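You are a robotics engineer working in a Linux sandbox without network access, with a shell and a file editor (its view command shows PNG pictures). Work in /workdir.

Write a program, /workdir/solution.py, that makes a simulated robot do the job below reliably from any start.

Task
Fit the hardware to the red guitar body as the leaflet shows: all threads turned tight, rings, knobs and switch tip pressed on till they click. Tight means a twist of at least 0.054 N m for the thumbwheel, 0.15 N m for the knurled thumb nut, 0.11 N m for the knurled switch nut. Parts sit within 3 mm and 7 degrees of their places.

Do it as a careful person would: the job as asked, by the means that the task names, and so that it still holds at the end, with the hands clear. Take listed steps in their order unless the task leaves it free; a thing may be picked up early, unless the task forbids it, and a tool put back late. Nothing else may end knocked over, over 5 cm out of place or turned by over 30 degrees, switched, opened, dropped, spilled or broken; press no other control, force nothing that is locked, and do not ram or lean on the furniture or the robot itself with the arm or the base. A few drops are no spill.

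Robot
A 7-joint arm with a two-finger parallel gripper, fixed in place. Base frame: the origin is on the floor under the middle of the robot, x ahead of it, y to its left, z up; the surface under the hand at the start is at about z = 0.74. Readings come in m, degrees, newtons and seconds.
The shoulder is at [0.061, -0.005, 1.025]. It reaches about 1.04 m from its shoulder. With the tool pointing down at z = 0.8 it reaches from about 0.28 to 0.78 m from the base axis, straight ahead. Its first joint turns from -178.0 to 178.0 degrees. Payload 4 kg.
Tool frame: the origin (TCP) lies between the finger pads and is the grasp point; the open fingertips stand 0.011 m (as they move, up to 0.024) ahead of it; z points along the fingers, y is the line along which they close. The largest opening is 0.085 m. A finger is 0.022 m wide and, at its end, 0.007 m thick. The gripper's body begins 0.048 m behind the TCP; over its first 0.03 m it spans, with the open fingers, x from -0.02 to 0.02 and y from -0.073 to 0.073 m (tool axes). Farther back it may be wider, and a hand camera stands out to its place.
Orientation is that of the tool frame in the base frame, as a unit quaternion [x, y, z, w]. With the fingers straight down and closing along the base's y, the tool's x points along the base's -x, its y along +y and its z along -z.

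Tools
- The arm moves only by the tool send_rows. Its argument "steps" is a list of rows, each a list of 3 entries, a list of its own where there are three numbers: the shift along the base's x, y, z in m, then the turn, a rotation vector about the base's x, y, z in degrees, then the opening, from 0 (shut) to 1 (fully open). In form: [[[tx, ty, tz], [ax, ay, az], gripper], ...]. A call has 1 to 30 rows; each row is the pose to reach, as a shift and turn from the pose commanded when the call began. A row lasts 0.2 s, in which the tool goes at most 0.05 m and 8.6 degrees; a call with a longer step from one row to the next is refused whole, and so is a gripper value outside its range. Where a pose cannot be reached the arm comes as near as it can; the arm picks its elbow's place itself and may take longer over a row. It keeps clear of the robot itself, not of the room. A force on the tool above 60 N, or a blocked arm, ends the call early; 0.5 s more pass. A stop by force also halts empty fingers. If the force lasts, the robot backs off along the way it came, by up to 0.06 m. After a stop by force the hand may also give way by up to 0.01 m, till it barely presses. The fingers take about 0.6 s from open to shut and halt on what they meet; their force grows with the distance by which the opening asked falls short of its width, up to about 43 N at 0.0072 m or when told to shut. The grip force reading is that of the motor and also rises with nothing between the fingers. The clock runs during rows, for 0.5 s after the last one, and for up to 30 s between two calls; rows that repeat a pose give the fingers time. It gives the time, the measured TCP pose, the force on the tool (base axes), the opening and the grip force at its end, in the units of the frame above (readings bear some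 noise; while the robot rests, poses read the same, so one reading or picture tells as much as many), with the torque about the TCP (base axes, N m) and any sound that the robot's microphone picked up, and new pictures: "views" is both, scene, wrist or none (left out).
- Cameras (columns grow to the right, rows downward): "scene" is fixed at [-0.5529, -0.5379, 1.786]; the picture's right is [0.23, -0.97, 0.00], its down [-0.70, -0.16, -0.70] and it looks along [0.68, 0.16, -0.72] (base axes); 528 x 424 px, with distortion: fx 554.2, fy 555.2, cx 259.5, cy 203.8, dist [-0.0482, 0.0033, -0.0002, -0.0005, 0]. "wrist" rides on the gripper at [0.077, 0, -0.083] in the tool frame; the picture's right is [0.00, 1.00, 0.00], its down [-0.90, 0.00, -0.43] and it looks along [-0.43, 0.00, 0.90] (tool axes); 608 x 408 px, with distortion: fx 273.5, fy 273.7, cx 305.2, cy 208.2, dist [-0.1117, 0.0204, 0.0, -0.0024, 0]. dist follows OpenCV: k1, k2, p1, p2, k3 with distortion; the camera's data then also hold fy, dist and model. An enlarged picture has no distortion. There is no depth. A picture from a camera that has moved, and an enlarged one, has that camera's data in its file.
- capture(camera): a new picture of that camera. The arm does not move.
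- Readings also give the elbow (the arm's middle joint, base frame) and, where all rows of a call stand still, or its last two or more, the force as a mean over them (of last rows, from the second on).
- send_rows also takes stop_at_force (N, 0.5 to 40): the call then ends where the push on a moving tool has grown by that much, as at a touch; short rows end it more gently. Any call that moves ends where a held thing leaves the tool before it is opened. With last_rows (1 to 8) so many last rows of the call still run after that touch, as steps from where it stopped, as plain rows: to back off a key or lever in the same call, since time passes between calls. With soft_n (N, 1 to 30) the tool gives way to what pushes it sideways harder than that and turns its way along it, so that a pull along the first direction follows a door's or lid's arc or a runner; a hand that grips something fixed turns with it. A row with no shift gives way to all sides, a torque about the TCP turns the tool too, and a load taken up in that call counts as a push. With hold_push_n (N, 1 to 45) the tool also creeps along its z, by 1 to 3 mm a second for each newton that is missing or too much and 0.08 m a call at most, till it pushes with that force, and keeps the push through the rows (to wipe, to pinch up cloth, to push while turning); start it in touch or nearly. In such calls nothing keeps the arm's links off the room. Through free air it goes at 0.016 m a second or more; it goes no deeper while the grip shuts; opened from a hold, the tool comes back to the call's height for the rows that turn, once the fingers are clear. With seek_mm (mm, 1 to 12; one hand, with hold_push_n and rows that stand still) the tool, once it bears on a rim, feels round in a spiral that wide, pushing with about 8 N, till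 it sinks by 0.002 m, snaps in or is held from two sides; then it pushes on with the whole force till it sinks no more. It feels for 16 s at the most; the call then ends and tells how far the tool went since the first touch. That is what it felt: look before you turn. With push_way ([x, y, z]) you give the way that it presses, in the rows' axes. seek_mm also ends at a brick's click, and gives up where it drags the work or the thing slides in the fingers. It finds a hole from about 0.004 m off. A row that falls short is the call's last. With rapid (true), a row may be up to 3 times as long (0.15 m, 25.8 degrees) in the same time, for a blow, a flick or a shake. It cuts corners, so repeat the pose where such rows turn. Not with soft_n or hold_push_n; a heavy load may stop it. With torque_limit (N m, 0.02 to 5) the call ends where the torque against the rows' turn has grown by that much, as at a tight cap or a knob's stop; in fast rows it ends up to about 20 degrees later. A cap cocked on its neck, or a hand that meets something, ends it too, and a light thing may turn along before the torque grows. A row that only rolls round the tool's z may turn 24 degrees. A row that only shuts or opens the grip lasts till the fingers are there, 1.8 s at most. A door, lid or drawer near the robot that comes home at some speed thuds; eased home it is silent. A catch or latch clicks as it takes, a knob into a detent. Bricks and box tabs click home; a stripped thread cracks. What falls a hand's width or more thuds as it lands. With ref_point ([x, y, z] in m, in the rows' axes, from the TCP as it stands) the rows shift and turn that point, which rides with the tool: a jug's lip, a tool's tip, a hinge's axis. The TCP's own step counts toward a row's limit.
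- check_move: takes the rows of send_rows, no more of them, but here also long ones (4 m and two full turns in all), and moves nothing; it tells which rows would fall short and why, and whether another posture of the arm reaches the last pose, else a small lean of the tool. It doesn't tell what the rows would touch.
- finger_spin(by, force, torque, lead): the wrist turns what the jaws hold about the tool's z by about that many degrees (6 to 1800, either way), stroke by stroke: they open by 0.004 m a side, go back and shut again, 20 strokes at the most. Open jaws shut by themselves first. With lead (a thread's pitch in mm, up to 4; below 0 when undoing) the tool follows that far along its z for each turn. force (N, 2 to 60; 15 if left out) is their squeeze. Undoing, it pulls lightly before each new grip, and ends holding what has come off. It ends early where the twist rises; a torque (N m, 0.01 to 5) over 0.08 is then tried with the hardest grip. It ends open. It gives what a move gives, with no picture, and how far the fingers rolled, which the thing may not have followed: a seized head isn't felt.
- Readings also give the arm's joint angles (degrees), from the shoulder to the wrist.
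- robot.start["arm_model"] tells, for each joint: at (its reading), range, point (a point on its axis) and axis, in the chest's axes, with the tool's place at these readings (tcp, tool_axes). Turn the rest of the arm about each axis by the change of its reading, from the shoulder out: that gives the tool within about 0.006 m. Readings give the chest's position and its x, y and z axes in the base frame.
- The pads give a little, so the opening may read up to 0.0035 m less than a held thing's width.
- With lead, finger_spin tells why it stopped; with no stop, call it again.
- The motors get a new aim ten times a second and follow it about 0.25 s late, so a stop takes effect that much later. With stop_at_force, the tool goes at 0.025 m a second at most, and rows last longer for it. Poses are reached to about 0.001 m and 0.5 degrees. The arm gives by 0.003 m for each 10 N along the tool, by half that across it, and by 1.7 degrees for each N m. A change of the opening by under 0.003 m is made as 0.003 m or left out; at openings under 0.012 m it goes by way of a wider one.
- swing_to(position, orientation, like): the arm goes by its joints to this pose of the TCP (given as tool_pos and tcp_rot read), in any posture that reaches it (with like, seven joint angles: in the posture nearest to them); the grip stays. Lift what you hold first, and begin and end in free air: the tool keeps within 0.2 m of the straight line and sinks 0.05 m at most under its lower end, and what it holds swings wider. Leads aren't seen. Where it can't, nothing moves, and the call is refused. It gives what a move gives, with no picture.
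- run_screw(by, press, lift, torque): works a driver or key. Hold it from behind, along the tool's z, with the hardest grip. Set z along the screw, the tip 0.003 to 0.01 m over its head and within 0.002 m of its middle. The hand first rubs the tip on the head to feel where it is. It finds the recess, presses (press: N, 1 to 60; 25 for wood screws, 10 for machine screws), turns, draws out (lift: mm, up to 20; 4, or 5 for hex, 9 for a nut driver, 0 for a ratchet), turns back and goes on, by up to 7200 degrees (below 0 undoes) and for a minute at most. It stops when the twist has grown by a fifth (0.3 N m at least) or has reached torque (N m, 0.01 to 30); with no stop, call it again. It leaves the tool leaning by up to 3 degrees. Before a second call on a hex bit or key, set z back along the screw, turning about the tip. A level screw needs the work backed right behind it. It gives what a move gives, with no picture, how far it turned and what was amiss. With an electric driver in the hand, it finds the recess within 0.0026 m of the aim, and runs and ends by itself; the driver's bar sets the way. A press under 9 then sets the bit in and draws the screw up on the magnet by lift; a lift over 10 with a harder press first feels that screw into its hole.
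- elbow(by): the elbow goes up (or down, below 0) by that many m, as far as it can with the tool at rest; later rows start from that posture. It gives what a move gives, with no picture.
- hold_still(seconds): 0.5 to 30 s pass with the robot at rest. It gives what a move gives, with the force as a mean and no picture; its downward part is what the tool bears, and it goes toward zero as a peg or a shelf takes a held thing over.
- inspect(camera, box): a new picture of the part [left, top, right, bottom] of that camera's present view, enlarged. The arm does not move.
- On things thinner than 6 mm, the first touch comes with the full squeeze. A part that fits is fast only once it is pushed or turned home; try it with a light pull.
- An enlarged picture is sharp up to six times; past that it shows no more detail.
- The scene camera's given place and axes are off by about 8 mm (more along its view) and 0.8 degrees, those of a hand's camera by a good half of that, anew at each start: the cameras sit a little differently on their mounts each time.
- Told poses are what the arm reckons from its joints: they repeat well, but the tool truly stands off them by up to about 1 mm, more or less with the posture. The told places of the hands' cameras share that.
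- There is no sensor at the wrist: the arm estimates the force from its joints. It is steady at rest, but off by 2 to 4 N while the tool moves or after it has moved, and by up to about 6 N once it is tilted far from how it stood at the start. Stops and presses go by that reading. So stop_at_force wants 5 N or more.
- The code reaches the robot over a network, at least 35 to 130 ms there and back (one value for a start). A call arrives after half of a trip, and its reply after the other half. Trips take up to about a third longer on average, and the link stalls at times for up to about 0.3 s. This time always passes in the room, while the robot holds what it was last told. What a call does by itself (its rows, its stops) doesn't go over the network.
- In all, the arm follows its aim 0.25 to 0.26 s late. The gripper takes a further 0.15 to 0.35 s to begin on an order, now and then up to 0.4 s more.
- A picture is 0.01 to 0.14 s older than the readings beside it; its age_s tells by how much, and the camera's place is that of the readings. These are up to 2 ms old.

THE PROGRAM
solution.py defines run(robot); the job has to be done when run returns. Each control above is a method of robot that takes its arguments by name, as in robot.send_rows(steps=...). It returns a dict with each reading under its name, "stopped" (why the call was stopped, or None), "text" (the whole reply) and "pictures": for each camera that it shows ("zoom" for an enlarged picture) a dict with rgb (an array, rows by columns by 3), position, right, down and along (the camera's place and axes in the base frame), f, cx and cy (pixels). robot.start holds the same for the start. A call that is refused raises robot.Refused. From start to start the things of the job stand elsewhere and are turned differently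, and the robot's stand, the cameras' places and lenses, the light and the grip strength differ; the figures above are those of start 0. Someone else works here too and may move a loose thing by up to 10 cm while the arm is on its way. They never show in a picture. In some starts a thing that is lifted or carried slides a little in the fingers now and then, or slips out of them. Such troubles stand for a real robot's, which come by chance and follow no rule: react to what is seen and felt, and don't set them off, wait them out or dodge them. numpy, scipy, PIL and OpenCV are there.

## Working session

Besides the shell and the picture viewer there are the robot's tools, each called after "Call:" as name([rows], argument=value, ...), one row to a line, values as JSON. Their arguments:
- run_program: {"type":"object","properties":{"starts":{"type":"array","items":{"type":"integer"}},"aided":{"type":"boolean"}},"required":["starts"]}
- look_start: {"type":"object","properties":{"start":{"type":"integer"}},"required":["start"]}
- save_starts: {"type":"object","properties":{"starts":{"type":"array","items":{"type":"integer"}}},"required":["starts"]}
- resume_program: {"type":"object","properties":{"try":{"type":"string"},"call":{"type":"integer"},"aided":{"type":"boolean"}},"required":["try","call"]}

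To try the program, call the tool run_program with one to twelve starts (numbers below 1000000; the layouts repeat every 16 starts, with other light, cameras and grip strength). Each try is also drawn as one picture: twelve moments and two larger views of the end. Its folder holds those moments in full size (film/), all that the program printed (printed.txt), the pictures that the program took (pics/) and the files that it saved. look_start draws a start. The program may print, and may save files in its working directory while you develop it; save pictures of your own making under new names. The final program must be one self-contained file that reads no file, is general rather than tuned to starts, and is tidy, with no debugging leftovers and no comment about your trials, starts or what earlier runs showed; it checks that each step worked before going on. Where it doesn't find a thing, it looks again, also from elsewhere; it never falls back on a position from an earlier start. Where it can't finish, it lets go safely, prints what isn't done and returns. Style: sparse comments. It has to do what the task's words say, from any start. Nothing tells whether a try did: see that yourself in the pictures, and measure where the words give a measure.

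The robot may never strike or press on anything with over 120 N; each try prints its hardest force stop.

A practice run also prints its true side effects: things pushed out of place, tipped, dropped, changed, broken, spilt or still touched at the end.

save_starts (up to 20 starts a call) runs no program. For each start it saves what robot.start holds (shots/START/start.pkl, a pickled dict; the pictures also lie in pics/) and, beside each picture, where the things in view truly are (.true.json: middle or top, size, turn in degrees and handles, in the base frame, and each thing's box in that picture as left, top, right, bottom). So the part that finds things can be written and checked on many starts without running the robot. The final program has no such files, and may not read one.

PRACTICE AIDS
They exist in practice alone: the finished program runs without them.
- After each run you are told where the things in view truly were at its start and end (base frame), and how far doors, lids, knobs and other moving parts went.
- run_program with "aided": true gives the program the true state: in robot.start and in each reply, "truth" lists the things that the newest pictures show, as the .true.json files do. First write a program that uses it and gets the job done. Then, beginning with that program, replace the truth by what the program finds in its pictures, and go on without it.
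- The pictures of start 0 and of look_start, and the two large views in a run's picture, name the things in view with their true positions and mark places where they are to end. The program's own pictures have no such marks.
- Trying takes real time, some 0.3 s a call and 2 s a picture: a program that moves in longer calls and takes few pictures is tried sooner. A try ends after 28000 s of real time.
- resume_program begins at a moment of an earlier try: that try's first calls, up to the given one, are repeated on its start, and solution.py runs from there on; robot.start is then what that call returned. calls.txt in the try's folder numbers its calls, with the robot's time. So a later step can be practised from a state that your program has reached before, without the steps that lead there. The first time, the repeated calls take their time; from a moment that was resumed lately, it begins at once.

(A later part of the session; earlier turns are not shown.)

```bash
cd /workdir; cat src/40_fit.py src/45_find.py src/47_hunt.py
```

```text
# ---------------------------------------------------------------- fitting shapes to pictures

def edge_field(rgb, seen, soft):
    """Saturated edge strength with twice the edge's direction as its phase."""
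    gx, gy = (cv2.Sobel(rgb, cv2.CV_32F, *d) / 8 for d in ((1, 0), (0, 1)))
    z = (gx * gx - gy * gy).sum(-1) + 2j * (gx * gy).sum(-1)
    return z / (np.abs(z) + soft ** 2) * cv2.erode(seen.astype(np.uint8), np.ones((3, 3)))


def edge_template(points, tangents, step, radius):
    template = np.zeros((2 * radius + 1,) * 2, np.complex64)
    uv = points[:, :2] / step + radius
    phase = -np.exp(2j * np.arctan2(tangents[:, 1], tangents[:, 0])) / len(uv)
    i, w = np.floor(uv).astype(int), uv % 1
    for a in (0, 1):
        for b in (0, 1):
            np.add.at(template, (i[:, 1] + b, i[:, 0] + a), phase * abs(1 - a - w[:, 0]) * abs(1 - b - w[:, 1]))
    return template


class Match:
    """The visible edges of a posed shape, paired with edges in a view."""

    def __init__(self, view, shape, pose, reach):
        self.view = view
        eye = carried(inverse(pose), view.camera[:3, 3])
        points, tangents = shape.edges(eye)
        uv = view.project(carried(pose, points))
        seen = view.shows(uv) & ~view.screened(carried(pose, points))
        self.points, uv = points[seen], uv[seen]
        self.scale = view.f / np.linalg.norm(eye - points.mean(0))
        self.reach = max(2.0, reach * self.scale)
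        if len(uv):
            way = unit(view.project(carried(pose, self.points + 1e-4 * tangents[seen])) - uv)
            self.normal = way[:, ::-1] * (1, -1)
            self.pair(uv)

    def pair(self, uv):
        d = np.arange(-self.reach - 1.5, self.reach + 1.6, 0.5)
        line = uv[:, None] + d[:, None] * self.normal[:, None]
        side = 1.5 * self.normal[:, None, ::-1] * (-1, 1)
        colours = sum(self.view.sample(line + k * side) for k in (-1, 0, 1)) / 3
        g = np.linalg.norm(colours[:, 2:] - colours[:, :-2], axis=2)
        mid, d = g[:, 1:-1], d[2:-2]
        peaks = ((mid >= g[:, 2:]) & (mid >= g[:, :-2])) * mid
        i, n = (np.sqrt(peaks) * np.exp(-(d / self.reach) ** 2)).argmax(1), np.arange(len(uv))
        a, b, c = g[n, i], g[n, i + 1], g[n, i + 2]
        self.offset = d[i] + 0.5 * np.clip(0.5 * (a - c) / np.minimum(a - 2 * b + c, -1e-6), -1, 1)
        self.target = uv + self.offset[:, None] * self.normal
        self.ridges = peaks ** 2 / (peaks ** 2 + 25)
        self.weight = self.ridges[n, i]

    def misses(self, pose, camera=None):
        return ((self.view.project(carried(pose, self.points), camera) - self.target) * self.normal).sum(1)

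    def merits(self, shifts, blur):
        """Summed edge strength for rows of shifts (px) along the normals."""
        sigma = max(1.2, 2 * blur * self.scale)
        ridges = ndimage.gaussian_filter1d(self.ridges, sigma, mode="constant") * sigma * 2.5
        columns = np.clip(np.round(2 * (shifts + self.reach - 0.5)).astype(int), 0, ridges.shape[1] - 1)
        return np.minimum(ridges, 1)[np.arange(len(ridges)), columns].sum(1)


def matches_of(views, shape, pose, reach):
    return [m for m in (Match(view, shape, pose, reach * MM) for view in views) if len(m.points)]


def slopes(function, x):
    return np.array([function(x + e) - function(x - e) for e in np.eye(len(x)) * 1e-6]).T / 2e-6


def settle(misses, weight, scale, x, centre, spread, rounds=3):
    """Robust least squares with a Gaussian prior on x."""
    for _ in range(rounds):
        r, J = misses(x), slopes(misses, x)
        w = weight / (scale ** 2 + r ** 2)
        x = x - np.linalg.solve(J.T @ (J * w[:, None]) + np.diag(spread ** -2.0),
                                J.T @ (w * r) + (x - centre) / spread ** 2)
    return x


def scatter(matches, posed, spread):
    """The best of many trial poses, drawn ever closer together."""
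    random, best = np.random.default_rng(0), np.zeros(6)
    rates = [slopes(lambda v: m.misses(posed(v)), best) for m in matches]
    count = sum(len(m.points) for m in matches)
    for width, blur in ((1.0, 0.35), (0.45, 0.22), (0.2, 0.12)):
        trials = np.vstack([best, best + random.normal(size=(1200, 6)) * spread * width])
        merit = sum(m.merits(trials @ J.T, blur * MM) for m, J in zip(matches, rates)) / count
        best = trials[(merit - 0.004 * ((trials / spread) ** 2).sum(1)).argmax()]
    return best


def support(views, shape, pose):
    """Share of the shape's visible edges that the pictures bear out."""
    hits = [m.weight * (np.abs(m.offset) < max(1.0, 0.35 * MM * m.scale)) for m in matches_of(views, shape, pose, 0.7)]
    hits = np.concatenate(hits + [np.zeros(0)])
    return hits.mean() if len(hits) > 15 else 0.0


def refine(views, shape, pose, spread, axes=np.eye(4), search=True):
    """Fits a pose; spread is its doubt in mm and degrees along axes given in the shape's frame."""
    spread = np.maximum(np.r_[np.multiply(spread[:3], MM), np.radians(spread[3:])], 1e-6)
    x, before, after = np.zeros(6), pose @ axes, inverse(axes)

    def posed(v):
        return before @ nudge(v) @ after
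    matches = matches_of(views, shape, pose, 3 * spread[:3].max() / MM + 2) if search else []
    if matches:
        x = scatter(matches, posed, spread)
    for reach in (0.9, 0.6, 0.4):
        matches = matches_of(views, shape, posed(x), reach)
        if matches:
            x = settle(lambda v: np.concatenate([m.misses(posed(v)) for m in matches]),
                       np.concatenate([m.weight for m in matches]),
                       np.concatenate([np.full(len(m.points), max(0.6, m.reach / 4)) for m in matches]),
                       x, np.zeros(6), spread, rounds=2)
    return posed(x)


def rough_body(view):
    """The body's pose from its red silhouette."""
    step = 0.006
    xs, ys = np.arange(-0.7, 1.1, step), np.arange(-1.0, 1.0, step)
    rgb, seen = view.rectified(grid(xs, ys, TABLE_Z + 0.8 * BODY_HEIGHT))
    red = np.clip((rgb[..., 0] / (rgb[..., 1:].max(-1) + 8) - 1.15) / 0.35, 0, 1)
    yaws = np.arange(-180, 180, 3)
    templates = []
    for yaw in yaws:
        corners = BODY_OUTLINE @ about(2, yaw)[:2, :2].T * MM / step + 45
        inside = cv2.fillPoly(np.zeros((91, 91), np.uint8), [np.int32(np.round(corners))], 1)
        templates.append((2.0 * inside - cv2.dilate(inside, np.ones((7, 7)))) / inside.sum())
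    scores = correlate((2 * red - 1) * seen, templates)
    score, yaw, at = max((s.max(), yaw, s.argmax()) for yaw, s in zip(yaws, scores))
    row, col = divmod(at, len(xs))
    return score, level([xs[col], ys[row], TABLE_Z + BODY_HEIGHT], yaw)


def locate_body(view, guess, reach=0.03, turn=8, heights=range(-20, 21, 4)):
    """The body's pose from the rims of its two pickup cavities."""
    step = 0.001
    span = np.arange(-0.08 - reach, 0.08 + reach, step)
    points, tangents = CAVITY_RIMS.edges(UP)
    yaws = np.arange(-turn, turn + 0.1, 1.0)
    templates = [edge_template(carried(about(2, a), points), carried(about(2, a), tangents), step, 80) for a in yaws]
    found = []
    for z in np.multiply(heights, MM):
        field = edge_field(*view.rectified(carried(guess, grid(span, span, z))), soft=6)
        _, yaw, at = max((s.max(), yaw, s.argmax()) for yaw, s in zip(yaws, correlate(field, templates)))
        row, col = divmod(at, len(span))
        pose = refine([view], CAVITY_RIMS, guess @ level([span[col], span[row], z], yaw), (1, 1, 3, 0.5, 0.5, 0.7))
        found.append((support([view], CAVITY_RIMS, pose), pose))
    return max(found, key=lambda f: f[0])


def calibrate(views, poses):
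    """The hand camera's mount and the body's pose that suit all the views."""
    def mount(v):
        return NOMINAL_MOUNT @ nudge(v[:6])

    def body(v):
        return start @ nudge(v[6:])
    start = level(np.r_[np.mean([T[:2, 3] for T in poses], 0), TABLE_Z + BODY_HEIGHT], heading(poses[0][:3, 0]))
    matches = [Match(view, CAVITY_RIMS, pose, 0.6 * MM) for view, pose in zip(views, poses)]
    spread = np.r_[[0.005] * 3, [0.01] * 3, 0.05, 0.05, 2e-5, 2e-5, 2e-5, 0.1]
    x = np.zeros(12)
    for scale in (30, 5, 1):
        x = settle(lambda v: np.concatenate([m.misses(body(v), m.view.tool @ mount(v)) for m in matches]),
                   np.concatenate([m.weight for m in matches]), scale, x, np.zeros(12), spread)
    error = max(np.median(np.abs(m.misses(body(x), m.view.tool @ mount(x)))) / m.scale for m in matches)
    return mount(x), body(x), error



# ---------------------------------------------------------------- finding parts

class Part:
    """A thing of some kind, where it was last seen."""

    def __init__(self, kind, pose, views=(), likeness=1.0):
        self.kind, self.pose, self.views, self.misses, self.hinders = kind, pose, [], 0, False
        if views:
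            self.score = (likeness + support(views, kind.shape, pose)) / 2
            self.colour = colour_of(views, kind, pose)

    @property
    def middle(self):
        return carried(self.pose, UP * self.kind.height / 2)

    @property
    def on_body(self):
        return self.middle[2] > TABLE_Z + BODY_HEIGHT / 2

    def gap_to(self, other):
        """The distance between the two parts' outlines as seen from above."""
        a, b = (carried(part.pose, part.kind.corners)[:, :2] for part in (self, other))
        hull = cv2.convexHull(np.float32((a[:, None] - b).reshape(-1, 2) / MM))
        return -cv2.pointPolygonTest(hull, (0, 0), True) * MM

    def clashes(self, other):
        """Whether the two sightings cannot both be true."""
        kinds = {self.kind, other.kind}
        if len(kinds) > 1 and (kinds & set(RESTS) or RING in kinds and not kinds & {PAD, PICKUP}):
            return False
        small, large = sorted((self, other), key=lambda part: part.kind.radius)
        outline = carried(large.pose, large.kind.corners)[:, :2] / MM
        inside = cv2.pointPolygonTest(cv2.convexHull(np.float32(outline)), tuple(small.middle[:2] / MM), True)
        return inside > -0.2 * small.kind.width / MM


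def mosaic_edges(views, points):
    field = np.zeros(points.shape[:2], np.complex64)
    for view in views:
        rgb, seen = view.rectified(points)
        if seen.any():
            edges = edge_field(rgb, seen, soft=5)
            field = np.where(np.abs(edges) > np.abs(field), edges, field)
    return field


def colour_of(views, kind, pose):
    """Median colour of a part's upper side."""
    scale = {RING: (0.9, 0.91, 1), TIP: (0.5, 0.5, 0.5)}.get(kind, (0.82, 0.82, 1))
    points = carried(pose, kind.shape.solids[0].upper * scale)
    colours = np.vstack([rgb[seen] for rgb, seen in (view.rectified(points) for view in views)])
    return np.median(colours, 0) if len(colours) else np.full(3, np.nan)


def candidates(views, kind, region, half, count):
    """Likely poses of a kind lying within half (x, y) of a level frame on the surface."""
    step = np.clip(kind.radius / 18, 0.0006, 0.0016)
    points, tangents = kind.shape.edges(carried(inverse(kind.lying), 10 * UP))
    points, tangents = carried(kind.lying, points), tangents @ kind.lying[:3, :3].T
    z = 0.006 if kind is TIP else kind.shape.solids[0].z1 * MM
    face = (np.abs(points[:, 2] - z) < (0.01 if kind is TIP else 0.001)) & (np.abs(tangents[:, 2]) < 0.7)
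    period = 180 if kind in RESTS else 360 if kind is TIP else kind.period
    yaws = np.arange(0, period or 1, np.degrees(1.6 * step / kind.radius))
    radius = int(kind.radius / step) + 3
    templates = [edge_template(carried(about(2, a), points[face]), carried(about(2, a), tangents[face]), step, radius)
                 for a in yaws]
    xs, ys = (np.arange(-h - kind.radius, h + kind.radius, step) for h in half)
    field = mosaic_edges(views, carried(region, grid(xs, ys, z + kind.perch)))
    best, turn = np.full(field.shape, -1.0), np.zeros(field.shape)
    for yaw, score in zip(yaws, correlate(field, templates)):
        turn[score > best] = yaw
        best = np.maximum(best, score)
    found = []
    while len(found) < count and best.max() > 0.4:
        row, col = divmod(best.argmax(), len(xs))
        pose = region @ level([xs[col], ys[row], kind.perch], turn[row, col]) @ kind.lying
        if kind.tint is None or kind.tint(colour_of(views, kind, pose)):
            found.append((best.max(), pose))
        cv2.circle(best, (int(col), int(row)), int(0.008 / step), -1.0, -1)
    return found


def fit_part(views, kind, pose, floor, leeway):
    """Fits a loose part: flat on the floor or on a rest, unless a tilted pose does better by the leeway."""
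    pose = kind.plain(pose)
    lying = kind.postures[posture(pose)]
    axes = kind.middle @ frame(rot=lying[:3, :3].T)
    centre = pose @ axes
    turn = min(8.0, np.degrees(0.001 / kind.radius)) if kind.period or posture(pose) == 1 else 0
    snug = (1, 1, 0.25, 0.1, 0.1, turn)
    lowest = min(floor, carried(pose, kind.corners)[:, 2].min()) - 0.001

    def flat(z, yaw=0):
        return level(np.r_[centre[:2, 3], floor + z], heading(centre[:3, 0]) + yaw) @ lying

    def rated(start, spread, bonus):
        fit = refine(views, kind.shape, start, spread, axes)
        sunk = max(0.0, lowest - carried(fit, kind.corners)[:, 2].min())
        return support(views, kind.shape, fit) + bonus - 0.1 * sunk / MM, fit
    fits = [rated(flat(z), snug, leeway - z) for z in ((0, 0.0013, 0.008) if kind.perch else (0,))]
    if kind in RESTS or kind is TIP:
        fits.append(rated(flat(0, 180), snug, leeway))
    if kind not in RESTS and max(merit for merit, _ in fits) < 0.97:
        fits.append(rated(pose, (1, 1, 2, 3, 3, turn), 0))
        for a in np.arange(6 * (kind in (WHEEL, WASHER))) * np.pi / 3:
            tipped = nudge(np.radians(25 if kind is WHEEL else 12) * np.r_[0, 0, 0, np.cos(a), np.sin(a), 0])
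            fits.append(rated(flat(0.004) @ axes @ tipped @ inverse(axes), (0.7, 0.7, 1, 5, 5, 0), 0))
    return kind.plain(max(fits, key=lambda fit: fit[0])[1])


def sightings(views, kinds, region, half, leeway=0.3):
    found = []
    for kind in kinds:
        for likeness, pose in candidates(views, kind, region, half, kind.count + 1):
            if likeness > 0.45:
                found.append(Part(kind, fit_part(views, kind, pose, region[2, 3], leeway), views, likeness))
    return found


def sifted(found, known=()):
    """The best sightings that agree with each other, with what is known and with the number of each kind."""
    kept = list(known)
    for part in sorted(found, key=lambda p: -p.score):
        have = sum(other.kind is part.kind for other in kept)
        if part.score > 0.6 and have < part.kind.count and not any(part.clashes(other) for other in kept):
            kept.append(part)
    return kept[len(known):]


# ---------------------------------------------------------------- finding a part that has tumbled

def attitudes(kind):
    """Ways in which a part can be tipped against a line of sight, and how likely they are."""
    rolls = range(-45, 46, 15) if kind is GUARD else range(0, 91 if kind.reversible else 181, 15)
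    pitches = range(-42, 43, 14) if kind.period else (0,)
    return [(about(0, pitch) @ about(1, roll) @ inverse(kind.middle), 1 - 0.004 * abs(pitch))
            for roll, pitch in product(rolls, pitches)]


def distinct(kind, poses, count):
    """The first few poses that differ from each other."""
    ends = [(0, 0, 0), (0, 0, kind.height)] + [(0, y * kind.length / 2, 0) for y in (-1, 1) if kind.period]
    kept = []
    for pose in poses:
        marks = carried(pose, ends)
        if all(np.linalg.norm(marks[:, None] - other, axis=2).min(1).max() > 0.003 + kind.radius / 10
               or pose[:3, 2] @ known[:3, 2] < 0.95 for known, other in kept):
            kept.append((pose, marks))
            if len(kept) == count:
                break
    return [pose for pose, _ in kept]


class Hunt:
    """Searches a view from above for a part in any attitude, among known posed shapes."""

    def __init__(self, view, kind, relief, known):
        self.view, self.kind, self.relief, self.eye = view, kind, relief, view.camera[:3, 3]
        self.turn = np.degrees(0.001 / kind.radius)
        self.familiar = np.zeros(view.clear.shape, np.uint8)
        for shape, pose in known:
            radius = round(0.001 * view.f / (self.eye[2] - pose[2, 3]))
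            for u, v in np.clip(view.project(self.edges(shape, pose)), -99, 9999).round().astype(int).tolist():
                cv2.circle(self.familiar, (u, v), radius, 1, -1)

    def edges(self, shape, pose):
        return carried(pose, shape.edges(carried(inverse(pose), self.eye))[0])

    def explained(self, points):
        i = np.clip(self.view.project(points).round(), 0, self.view.size - 1).astype(int)
        return self.familiar[i[..., 1], i[..., 0]]

    def strange_edges(self, points):
        rgb, seen = self.view.rectified(points)
        strength = np.hypot(*(np.linalg.norm(cv2.Sobel(rgb, cv2.CV_32F, *d), axis=2) for d in ((1, 0), (0, 1))))
        crest = strength / (cv2.dilate(strength, np.ones((3, 3))) + 1e-6)
        return edge_field(rgb, seen, soft=5) * np.sqrt(crest) * (1 - 0.75 * self.explained(points))

    def tinted(self, pose):
        """Whether the colours inside a pose's outline could be the part's."""
        kind = self.kind
        scale = (0.9, 0.91, 1) if kind is RING else (0.8, 0.8, 0.6)
        rgb, seen = self.view.rectified(carried(pose, kind.shape.solids[0].upper[::3] * scale))
        if not seen.any() or np.mean(red(rgb[seen].T)) > 0.3:
            return False
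        return kind.tint is None or kind.tint(np.median(rgb[seen], 0))

    def glimpses(self, centre, half):
        """Rough poses within half of a point, the likeliest first."""
        kind = self.kind
        ground = self.relief.heights(grid(*(c + np.linspace(-half, half, 25) for c in centre[:2])), 0)
        heights = np.array([np.percentile(ground, 97) + 0.012 + kind.radius / 3, ground.min() + 0.003])
        facing = frame(self.eye, rotation(arc(UP, unit(self.eye - centre))))
        near, far = (self.eye[2] - heights) / facing[2, 2]
        depths = np.linspace(near, far, int(2 + (far - near) / min(0.025, 0.0007 / kind.radius)))
        step = np.clip(kind.radius / 16, 0.0006, 0.0018)
        radius, inner = int(1.1 * np.hypot(kind.radius, kind.height / 2) / step) + 3, int(half / step)
        n = fft.next_fast_len(2 * (inner + radius) + 1)
        span = (np.arange(n) - inner - radius) * step
        planes = [facing @ frame(-depth * UP) for depth in depths]
        spectra = fft.fft2(np.complex64([self.strange_edges(carried(plane, grid(span, span))) for plane in planes]))
        peaks = []
        for attitude, odds in attitudes(kind):
            points, tangents = kind.shape.edges(carried(inverse(attitude), UP * depths.mean()))
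            points, tangents = carried(attitude, points), tangents @ attitude[:3, :3].T
            broadside = np.abs(tangents[:, 2]) < 0.85
            points, tangents = (points / (1 - points[:, 2:] / depths.mean()))[broadside], tangents[broadside]
            for yaw in np.arange(0, 360, np.degrees(1.8 * step / kind.radius) if kind.period else 12):
                turn = about(2, yaw)
                template = edge_template(carried(turn, points), carried(turn, tangents), step, radius)
                scores = fft.ifft2(spectra * np.conj(fft.fft2(template, (n, n)))).real
                scores = scores[:, :2 * inner + 1, :2 * inner + 1]
                i, row, col = np.unravel_index(scores.argmax(), scores.shape)
                pose = planes[i] @ frame(np.r_[col - inner, row - inner, 0] * step) @ turn @ attitude
                peaks.append((scores.max() * odds * len(points) ** 0.3, pose))
        return (pose for _, pose in sorted(peaks, key=lambda peak: -peak[0]) if self.tinted(pose))

    def merit(self, views, pose):
        """Edge support, less for a pose that is buried, afloat, on known edges or on its side."""
        kind, slack = self.kind, 0.004 if len(views) > 1 else 0.015
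        corners, edges = carried(pose, kind.corners), self.edges(kind.shape, pose)
        under = carried(pose, np.vstack([kind.corners * (s, s, 1) for s in (1, 0.7, 0.4, 0.1)]))
        buried = np.mean(self.relief.heights(corners, 0) - corners[:, 2] > slack)
        afloat = max(0.0, -self.relief.depth(under, 3) - slack)
        borrowed = max(0.0, self.explained(edges).mean() - 0.45)
        share = len(edges) / len(kind.shape.edges(UP)[0])
        doubt = 0.5 * buried + 20 * afloat + borrowed + 0.08 * (posture(pose) == 1 and kind is not TIP)
        return support(views, kind.shape, pose) + 0.15 * np.log(min(share, 1.2)) - doubt

    def narrowed(self, views, poses, spread, count):
        """The best few of the poses, fitted with a spread along and across the line of sight."""
        def fitted(pose):
            sight = rotation(arc(UP, unit(self.eye - pose[:3, 3])))
            return refine(views, self.kind.shape, pose, spread, self.kind.middle @ frame(rot=pose[:3, :3].T @ sight))
        return distinct(self.kind, sorted(map(fitted, poses), key=lambda pose: -self.merit(views, pose)), count)

    def suspects(self, centre, half):
        """Groups of likely poses, one for each spot that is worth a closer look."""
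        poses = distinct(self.kind, self.glimpses(centre, half), 40)
        poses = self.narrowed([self.view], poses, (0.7, 0.7, 4, 5, 5, self.turn), 20)
        while poses and self.merit([self.view], poses[0]) > 0.5:
            close = [np.linalg.norm((pose - poses[0])[:2, 3]) < 0.025 for pose in poses]
            yield [pose for pose, near in zip(poses, close) if near]
            poses = [pose for pose, near in zip(poses, close) if not near]

    def confirmed(self, poses, side_views):
        """The part in the pose that views from the side bear out best."""
        views = [self.view] + side_views
        poses = self.narrowed(views, poses, (0.7, 0.7, 6, 3, 3, self.turn / 2), 6)
        pose, = self.narrowed(views, poses, (1, 1, 1.5, 6, 6, self.turn), 1)
        part = Part(self.kind, self.kind.plain(pose), views)
        part.views, part.score = views, self.merit(views, pose) * self.tinted(pose)
        return part
```

```bash
cd /workdir; cat src/50_room.py src/60_hand.py src/70_grips.py
```

```text
# ---------------------------------------------------------------- free room

def filled(corners, n=7):
    """Points on the surface of a box given by its eight corners."""
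    w = np.c_[np.linspace(1, 0, n), np.linspace(0, 1, n)]
    points = np.einsum("ia,jb,kc,abcd->ijkd", w, w, w, corners.reshape(2, 2, 2, 3))
    shell = np.ones((n, n, n), bool)
    shell[1:-1, 1:-1, 1:-1] = False
    return points[shell]


HAND_BODY = np.vstack([filled(box(*limits) * MM) for limits in [
    ((-36, 36), (-45, 45), (-170, -85)), ((-42, 42), (-42, 42), (-330, -170)),
    ((38, 100), (-16, 16), (-127, -83)), ((38, 82), (-48, 48), (-167, -146)), ((-57, -34), (-20, 20), (-123, -83))]])


@lru_cache(None)
def hand_points(*openings):
    """Points on the fingers' ends, and on the rest of the hand, in the tool frame."""
    pieces = [[filled(piece) for piece in finger_boxes(opening)] for opening in openings]
    return np.vstack([p for each in pieces for p in each[:6]]), np.vstack(pieces[-1][6:] + [HAND_BODY])


LEAFLET_FOOT, LEAFLET_LEAN, LEAFLET_HEIGHT, WALL = 0.173, np.radians(30), 0.27, 0.382


class Relief:
    """The heights of all that stands on the table, on a millimetre grid along the body's axes."""
    CORNER = np.array([-650, -400])

    def __init__(self, body, leaflet, fitted, loose=()):
        self.back, self.leaflet = inverse(body), leaflet
        self.z = np.full((900, 1300), TABLE_Z, np.float32)
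        outline = np.int32(BODY_OUTLINE - self.CORNER)
        cv2.fillPoly(self.z, [outline], body[2, 3])
        cv2.polylines(self.z, [outline], True, body[2, 3], 9)
        for rim, _ in RIMS.values():
            cv2.fillPoly(self.z, [np.int32(np.round(rim - self.CORNER))], body[2, 3] - CAVITY_DEPTH * MM)
        for solid in BODY_FEATURES.solids:
            self.stand(carried(body, solid.corners))
        for part in [*fitted, *loose]:
            pose = lifted(part.pose, 0.0025 * (part in loose and part.kind not in RESTS))
            hole = carried(pose, RING.shape.marks[0][0]) if part.kind is RING else None
            for solid in part.kind.shape.solids:
                self.stand(carried(pose, solid.corners), hole)
        self.grown = {}

    def cells(self, points):
        return np.round(carried(self.back, points)[..., :2] / MM - self.CORNER).astype(np.int32)

    def stand(self, corners, hole=None):
        mask = cv2.fillConvexPoly(np.zeros(self.z.shape, np.uint8), cv2.convexHull(self.cells(corners)), 1)
        if hole is not None:
            cv2.fillConvexPoly(mask, cv2.convexHull(self.cells(hole)), 0)
        np.maximum(self.z, np.float32(corners[:, 2].max()), out=self.z, where=mask > 0)

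    def heights(self, points, margin):
        """The greatest height within margin (mm) of each point."""
        if margin not in self.grown:
            kernel = cv2.getStructuringElement(cv2.MORPH_ELLIPSE if margin < 10 else cv2.MORPH_RECT,
                                               (2 * margin + 1,) * 2)
            self.grown[margin] = cv2.dilate(self.z, kernel)
        cells = np.clip(self.cells(points), 0, np.array(self.z.shape[::-1]) - 1)
        return self.grown[margin][cells[..., 1], cells[..., 0]]

    def depth(self, points, margin):
        return (self.heights(points, margin) - points[:, 2]).max()

    def intrusion(self, tool, openings, margin=1):
        """By how much the tool would have to rise to be clear."""
        ends, others = hand_points(*(round(opening, 3) for opening in openings))
        return max(self.depth(carried(tool, ends), margin), self.depth(carried(tool, others), 2 * margin + 1) + 0.003)

    def gap(self, tool, opening, load=np.zeros((0, 3))):
        """How far the hand and its load keep from the leaflet and the wall behind it."""
        points = np.vstack(hand_points(round(opening, 3)) + (load,))
        x, y, z = (carried(self.back @ tool, points) + UP * BODY_HEIGHT).T
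        before = (LEAFLET_FOOT - y) * np.cos(LEAFLET_LEAN) + z * np.sin(LEAFLET_LEAN)
        board = np.max([self.leaflet[0] - x, x - self.leaflet[1], before, -before - 0.04, z - LEAFLET_HEIGHT], axis=0)
        return min(board.min(), WALL - y.max())


def leaflet_sides(views, table):
    """Where the leaflet's stand ends to the left and right, along the body."""
    sides = []
    for xs in (np.arange(-0.3, -0.16, MM), np.arange(0.27, 0.13, -MM)):
        field = mosaic_edges(views, carried(table, grid(xs, np.arange(0.19, 0.31, MM))))
        lines = np.flatnonzero(np.percentile(ndimage.maximum_filter1d(field.real, 3), 25, axis=0) > 0.6)
        sides.append(xs[lines[0] if len(lines) else 0])
    return sides

# ---------------------------------------------------------------- the arm

FULL_OPENING = 0.085
ARM_GIVE = 0.0003


class Hand:
    """Moves the tool and takes pictures with its camera."""

    def __init__(self, robot):
        self.robot, self.reply = robot, robot.start
        self.order = robot.start["grip_width"]
        self.mount = NOMINAL_MOUNT
        self.lens = robot.start["pictures"]["wrist"]
        self.offsets = []
        self.clicked = False
        model = robot.start["arm_model"]
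        shoulder, elbow, wrist = (np.array(model["point"][i]) for i in (1, 3, 5))
        self.shoulder = np.r_[model["point"][0][:2], shoulder[2]] + robot.start["chest position"]
        self.links = [np.linalg.norm(v) for v in (elbow - shoulder, wrist - elbow, model["tcp"] - wrist)]

    @property
    def pose(self):
        return frame(self.reply["tool_pos"], Rotation.from_quat(self.reply["tcp_rot"]).as_matrix())

    @property
    def width(self):
        return self.reply["grip_width"]

    def bearing(self, p):
        return heading(p - self.shoulder)

    def wrist(self, T):
        return T[:3, 3] - self.links[2] * T[:3, 2] - self.shoulder

    def joints(self, T):
        """Joint angles for a pose with the elbow up, or None where it is out of comfortable reach."""
        upper, fore, _ = self.links
        w = self.wrist(T)
        d = np.linalg.norm(w)
        if not 0.27 < d < upper + fore - 0.008 or np.hypot(w[0], w[1]) < 0.17:
            return None
        bend = np.degrees(np.arccos((d * d - upper ** 2 - fore ** 2) / (2 * upper * fore)))
        raised = np.degrees(np.arccos(w[2] / d) - np.arccos((d * d + upper ** 2 - fore ** 2) / (2 * d * upper)))
        R = ((about(2, heading(w)) @ about(1, raised + bend)).T @ T @ about(2, 180))[:3, :3]
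        roll, pitch, spin = heading(R[:, 2]), np.degrees(np.arccos(R[2, 2])), heading(R[2] * (-1, 1, 1))
        if abs(roll) > 130 or not 12 < pitch < 111 or abs(spin) > 155:
            return None
        return [heading(w), raised, 0.0, bend, -roll, pitch, -spin]

    def within_reach(self, T):
        """The pose, drawn toward the shoulder if need be."""
        w = self.wrist(T)
        room = np.sqrt(max((sum(self.links[:2]) - 0.007) ** 2 - w[2] ** 2, 0.01))
        excess = max(0.0, np.hypot(w[0], w[1]) - room)
        return frame(-excess * unit(w * (1, 1, 0))) @ T

    def ask(self, control, **arguments):
        try:
            self.reply = getattr(self.robot, control)(**arguments)
        except self.robot.Refused as refusal:
            raise Setback(f"the robot refused a move: {refusal}") from None
        self.clicked |= "snap" in str(self.reply.get("heard"))
        return self.reply["stopped"]

    def rows(self, poses, openings=None):
        now = self.pose
        grips = np.clip(np.divide(openings or [self.order] * len(poses), FULL_OPENING), 0, 1)
        return [[(T[:3, 3] - now[:3, 3]).tolist(), np.degrees(rotvec(T @ inverse(now))).tolist(), float(grip)]
                for T, grip in zip(poses, grips)]

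    def send(self, poses, openings=None, **options):
        return self.ask("send_rows", steps=self.rows(poses, openings), **options)

    def keeps_clear(self, *goals):
        """Whether the arm keeps off the robot's own stand on its way through the poses."""
        poses = self.path([self.pose, *goals])
        try:
            verdict = self.robot.check_move(steps=self.rows(poses[::-1][::1 + len(poses) // 8][::-1]))
        except self.robot.Refused:
            return True
        return "robot's body" not in verdict["text"]

    def line(self, goal, step=0.03, rest=1, **options):
        """Goes straight to a nearby pose."""
        now = self.pose
        shift, turn = goal[:3, 3] - now[:3, 3], rotvec(goal @ inverse(now))
        n = int(min(30 - rest, 1 + max(np.linalg.norm(shift) / step, np.degrees(np.linalg.norm(turn)) / 8)))
        poses = [frame(now[:3, 3] + shift * s, rotation(turn * s) @ now[:3, :3]) for s in np.arange(1, n + 1) / n]
        return self.send(poses + poses[-1:] * rest, **options)

    def settle(self, goal):
        """Goes to a nearby pose and makes up for what the arm falls short of it."""
        self.line(goal, 0.01, rest=3)
        if not alike(self.pose, goal, 0.0002, 0.23):
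            self.line(goal, rest=3)

    def unload(self):
        """Takes back what the arm has given under a push."""
        push = self.reply["wrist_force"][2]
        if push > 3.5:
            self.send([lifted(self.pose, (push - 1.5) * ARM_GIVE)] * 2)

    def lower(self, goal, force=7):
        """Creeps down to a pose till something is touched; tells how far above it the tool is."""
        self.line(goal, 0.001, stop_at_force=force)
        self.unload()
        return self.pose[2, 3] - goal[2, 3]

    def push(self, force, **options):
        self.send([self.pose] * 10, hold_push_n=force, push_way=[0, 0, -1], **options)
        self.unload()

    def roll(self, poses, opening, **options):
        """Sets the fingers at the first pose, then goes through the others."""
        openings, self.order = [self.order] + [opening] * (len(poses) + 1), opening
        return self.send(poses[:1] + poses + poses[-1:], openings, **options)

    def unwound(self, T):
        """Position, lean and yaw of a pose, the yaw counted the way the wrist can turn."""
        lean = arc(-UP, T[:3, 2])
        bearing = self.bearing(T[:3, 3])
        yaw = bearing + wrapped(heading(rotation(-lean) @ T[:3, 0]) - bearing)
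        return np.r_[T[:3, 3], np.degrees(lean[:2]), yaw]

    def path(self, waypoints):
        """Poses a row apart from the first waypoint to the last."""
        states = [self.unwound(T) for T in waypoints]
        poses = [waypoints[0]]
        for a, b in zip(states, states[1:]):
            turn = np.linalg.norm(b[3:5] - a[3:5]) + abs(b[5] - a[5])
            n = int(1 + max(np.linalg.norm(b[:3] - a[:3]) / 0.025, turn / 7.5))
            for s in np.linspace(a, b, n + 1)[1:]:
                lean = rotation(np.radians([s[3], s[4], 0]))
                poses.append(self.within_reach(frame(s[:3], lean @ pointing(s[:3], s[5])[:3, :3])))
        return poses[:-1] + waypoints[-1:]

    def follow(self, waypoints):
        """Goes through free air by way of the given poses."""
        poses = [self.pose]
        for T in waypoints:
            poses += self.path([poses[-1], T])[1:]
        if abs(self.reply["joint angles"][2]) > 45:
            self.ask("elbow", by=0.3)
        for i in range(1, len(poses), 22):
            rows = self.path([self.pose, poses[i]])[1:] + poses[i + 1:i + 22]
            if self.send(rows) or not alike(self.pose, rows[-1], 0.015, 6):
                raise Setback(f"the arm was held up on its way ({self.reply['stopped'] or 'out of reach'})")

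    def swing(self, T):
        """Goes to a pose by the joints, ending with the elbow up."""
        self.ask("swing_to", position=T[:3, 3].tolist(), like=[float(a) for a in self.joints(T)],
                 orientation=Rotation.from_matrix(T[:3, :3]).as_quat().tolist())

    def open(self, opening):
        self.order = opening
        self.send([self.pose] * 2)

    def wrap(self, picture):
        camera = told_pose(picture)
        tool = camera @ inverse(NOMINAL_MOUNT)
        self.offsets.append(tool[:3, 3] - self.reply["tool_pos"])
        tool[:3, 3] = self.reply["tool_pos"] + (self.offsets[-1] - np.mean(self.offsets, 0)) / 2
        return View(picture, tool @ self.mount, tool, self.width)

    def zoom(self, centre, half):
        """The enlarged picture round a pixel of the hand camera."""
        size = np.array(self.lens["rgb"].shape[1::-1])
        half = np.clip(half, size / 12, size / 2)
        centre = np.clip(centre, half, size - half)
        corners = np.r_[centre - half, centre + half].round()
        return self.robot.inspect(camera="wrist", box=[int(c) for c in corners])["pictures"]["zoom"]

    def look(self, points):
        """A view that takes in the given points."""
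        uv = View(self.lens, self.pose @ self.mount).project(np.asarray(points))
        return self.wrap(self.zoom((uv.min(0) + uv.max(0)) / 2, np.ptp(uv, axis=0) / 2))

    def aimed(self, target, distance, yaw, lean):
        """A pose whose camera faces the target, leaning or turned otherwise where the reach asks for it."""
        outward = wrapped(self.bearing(target) - yaw)
        changes = sorted(product(np.linspace(0, 1, 5), range(-30, 56, 5)), key=lambda c: abs(c[1]) + 30 * c[0])
        for share, more in changes:
            T = pointing((0, 0, 0), yaw + share * outward, np.clip(lean + more, -25, 55))
            camera = T @ self.mount
            T[:3, 3] = target - distance * camera[:3, 2] - camera[:3, 3]
            if self.joints(T):
                return T
        raise Setback("the camera cannot be brought there")


# ---------------------------------------------------------------- grips

class Hold:
    """Two opposite faces to pinch (mm): their distance, top, and how far down the pads should and must reach.

    From a final hold the part can be fitted, with the fingers up to slant degrees off its axis.
    """

    def __init__(self, width, top, bite, least, way=None, at=(0, 0), final=True, slant=0):
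        self.width, self.top, self.bite, self.least = np.multiply([width, top, bite, least], MM)
        self.way, self.at, self.final, self.slant = way, np.r_[at, 0] * MM, final, slant


def spread_along(width, top, bite, least, *offsets):
    return [Hold(width, top, bite, least, 0, (0, y), final=False) for y in (0, *offsets, *np.negative(offsets))]


HOLDS = {
    WHEEL: [Hold(18, 5, 5.5, 2.8)],
    THUMB_NUT: [Hold(21, 10, 7.5, 4)],
    SWITCH_NUT: [Hold(19, 6.5, 5.5, 3.5)],
    WASHER: [Hold(36, 2, 6, 1.4, slant=40)],
    KNOB: [Hold(25, 13, 10.5, 6)],
    TIP: [Hold(9.2, 13.6, 10, 7)],
    PAD: [Hold(37.5, 8, 6, 5, 0), Hold(69.5, 8, 6.5, 5, 90, final=False)] + spread_along(37.5, 8, 7, 5, 18),
    PICKUP: [Hold(38, 21.5, 8.2, 7, 0), Hold(70, 21.5, 16, 8, 90, final=False)] + spread_along(38, 21.5, 16, 8, 15),
    RING: [Hold(48, 7, 5.5, 4.5, 0)] + spread_along(48, 7, 6, 3, 24)
    + [Hold(8.3, 7, 6, 3, 90, (0, y), final=False) for y in (-39.7, 39.7)],
    TAILPIECE: [Hold(18.4, 14.5, 12.5, 10, 0), Hold(58.2, 14.5, 6, 5, 90, final=False)]
    + spread_along(18.4, 14.5, 13, 9, 16),
    BRIDGE: [Hold(12, 10, 8, 5, 0)] + spread_along(12, 10, 9, 5, 20, 34),
    GUARD: [Hold(45.5, 2.5, 6, 1.8, 80, (22, -0.8), slant=40), Hold(45.5, 2.5, 6, 1.8, 85, (0, 2), final=False),
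            Hold(41, 2.5, 6, 1.8, 85, (-20, 4), final=False)],
}
LYING_TIP = [Hold(9.2, 9, 8.5, 7, 90, (1, 0), slant=38), Hold(9.2, 9, 8.5, 7, 90, (-1, 0), final=False),
             Hold(17, 9, 8.5, 7, 0, final=False)]
LEANS = (0, 10, 20, 30, 38, 46, 54, 60, 64, -15, -30)
Grip = namedtuple("Grip", "tool held width opening bite risk cost final")


def holds_of(part):
    kind, lies = part.kind, posture(part.pose)
    if lies == 0:
        return HOLDS[kind]
    if lies == 1 and kind is TIP:
        return LYING_TIP
    width, length, height = kind.width / MM, kind.length / MM, kind.height / MM
    if lies == 2:
        return [Hold(length, height, height - 1.5, height / 2, 90 if kind.period else None, final=False)]
    x = np.clip(12 - height / 2, 1, height / 2 + 3)
    return [Hold(length, width, min(width - 1.5, width / 2 + 10), width / 2 + 2.5, 90, (at, 0), final=False)
            for at in (x, -x)]


def regrips(kind, held, width):
    """How often a part so held must be laid down and taken again, a quarter turn each time."""
    points = np.vstack(hand_points(round(width, 3)))
    for count, lying in enumerate(kind.preferred):
        tool = lying @ inverse(held)
        if tool[2, 2] < -0.42 and carried(tool, points)[:, 2].min() > -0.0045:
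            return count + 1
    return 3


def pinch(base, hold, yaw, lean, roll):
    """The tool pose that puts the pads' lowest corners as far down the hold as they should go."""
    T = pointing((0, 0, 0), yaw, lean)
    slope = np.tan(np.radians(abs(lean) + 0.01))
    side = np.copysign(1, lean)
    corner = carried(T, [-0.011 * side, 0, fingertip(hold.width)])
    back = side * min(0.011 * np.cos(np.radians(lean)), 0.0015 * (1 / slope - slope))
    ahead = about(2, yaw)[:3, 0]
    T[:3, 3] = -corner - back * ahead
    return base @ frame(hold.at + UP * (hold.top - hold.bite), rotation(ahead * np.radians(roll))) @ T


def grips(part, relief, hand, awkward=False):
    """The ways to take hold of a part where it lies, the best first; awkward ones turn it as the jaws close."""
    kind, down = part.kind, about(0, 180)
    base = part.pose @ inverse(kind.postures[posture(part.pose)])
    outward = hand.bearing(part.middle)
    found = []
    for hold in holds_of(part):
        if hold.way is None:
            yaws, skews, rolls = outward - heading(base[:3, 0]) + np.arange(-150, 151, 3 if awkward else 10), [0], [0, 11]
        else:
            yaws, skews, rolls = (hold.way + 90, hold.way - 90), [0, 13, 25, 35], [0, 11, 22, 33]
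        skews = {sign * a for a in skews for sign in (-1, 1)} if awkward else [0]
        rolls = {sign * a for a in rolls for sign in (-1, 1)} if awkward and hold.top > hold.width / 3 else [0]
        for yaw, skew, lean, roll in product(yaws, skews, LEANS, rolls):
            span = hold.width / np.cos(np.radians(skew)) + 0.022 * np.tan(np.radians(abs(skew)))
            span += hold.top * np.sin(np.radians(abs(roll)))
            tool = pinch(base, hold, yaw + skew, lean, roll)
            if (span > FULL_OPENING - 0.005 or tilt_of(tool) > 65 or abs(tool[2, 1]) > (0.55 if awkward else 0.3)
                    or not hand.joints(lifted(tool, 0.01))):
                continue
            for gap, margin, penalty in ((0.011, 3, 0), (0.008, 2, 1), (0.005, 1, 3)):
                opening = min(span + gap, FULL_OPENING)
                rise = max(0.0, relief.intrusion(tool, (hold.width, opening), margin) + 0.0004)
                if hold.bite - rise >= hold.least and relief.gap(tool, opening) > (4 * margin - 2) * MM:
                    risk = penalty + 3 * awkward + 4 * (rise / max(hold.bite - hold.least, 0.002)) ** 2
                    cost = (risk + rise / hold.bite + tilt_of(tool) / 20 + 8 * abs(tool[2, 1])
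                            + (abs(skew) + abs(roll) / 2) / 6 + np.linalg.norm(hold.at) * 40
                            + abs(wrapped(heading(tool[:3, 0]) - outward)) / 120)
                    held = inverse(lifted(pinch(base, hold, yaw, lean, 0), rise)) @ part.pose
                    held = down @ kind.plain(down @ held)
                    final = hold.final and not (skew or roll) and -held[2, 2] > np.cos(np.radians(hold.slant + 0.5))
                    cost += 0 if final else 7 * regrips(kind, held, hold.width)
                    found.append(Grip(lifted(tool, rise), held, hold.width, opening, hold.bite - rise, risk, cost, final))
                    break
    if found or awkward:
        return sorted(found, key=lambda grip: grip.cost)
    return grips(part, relief, hand, awkward=True)
```

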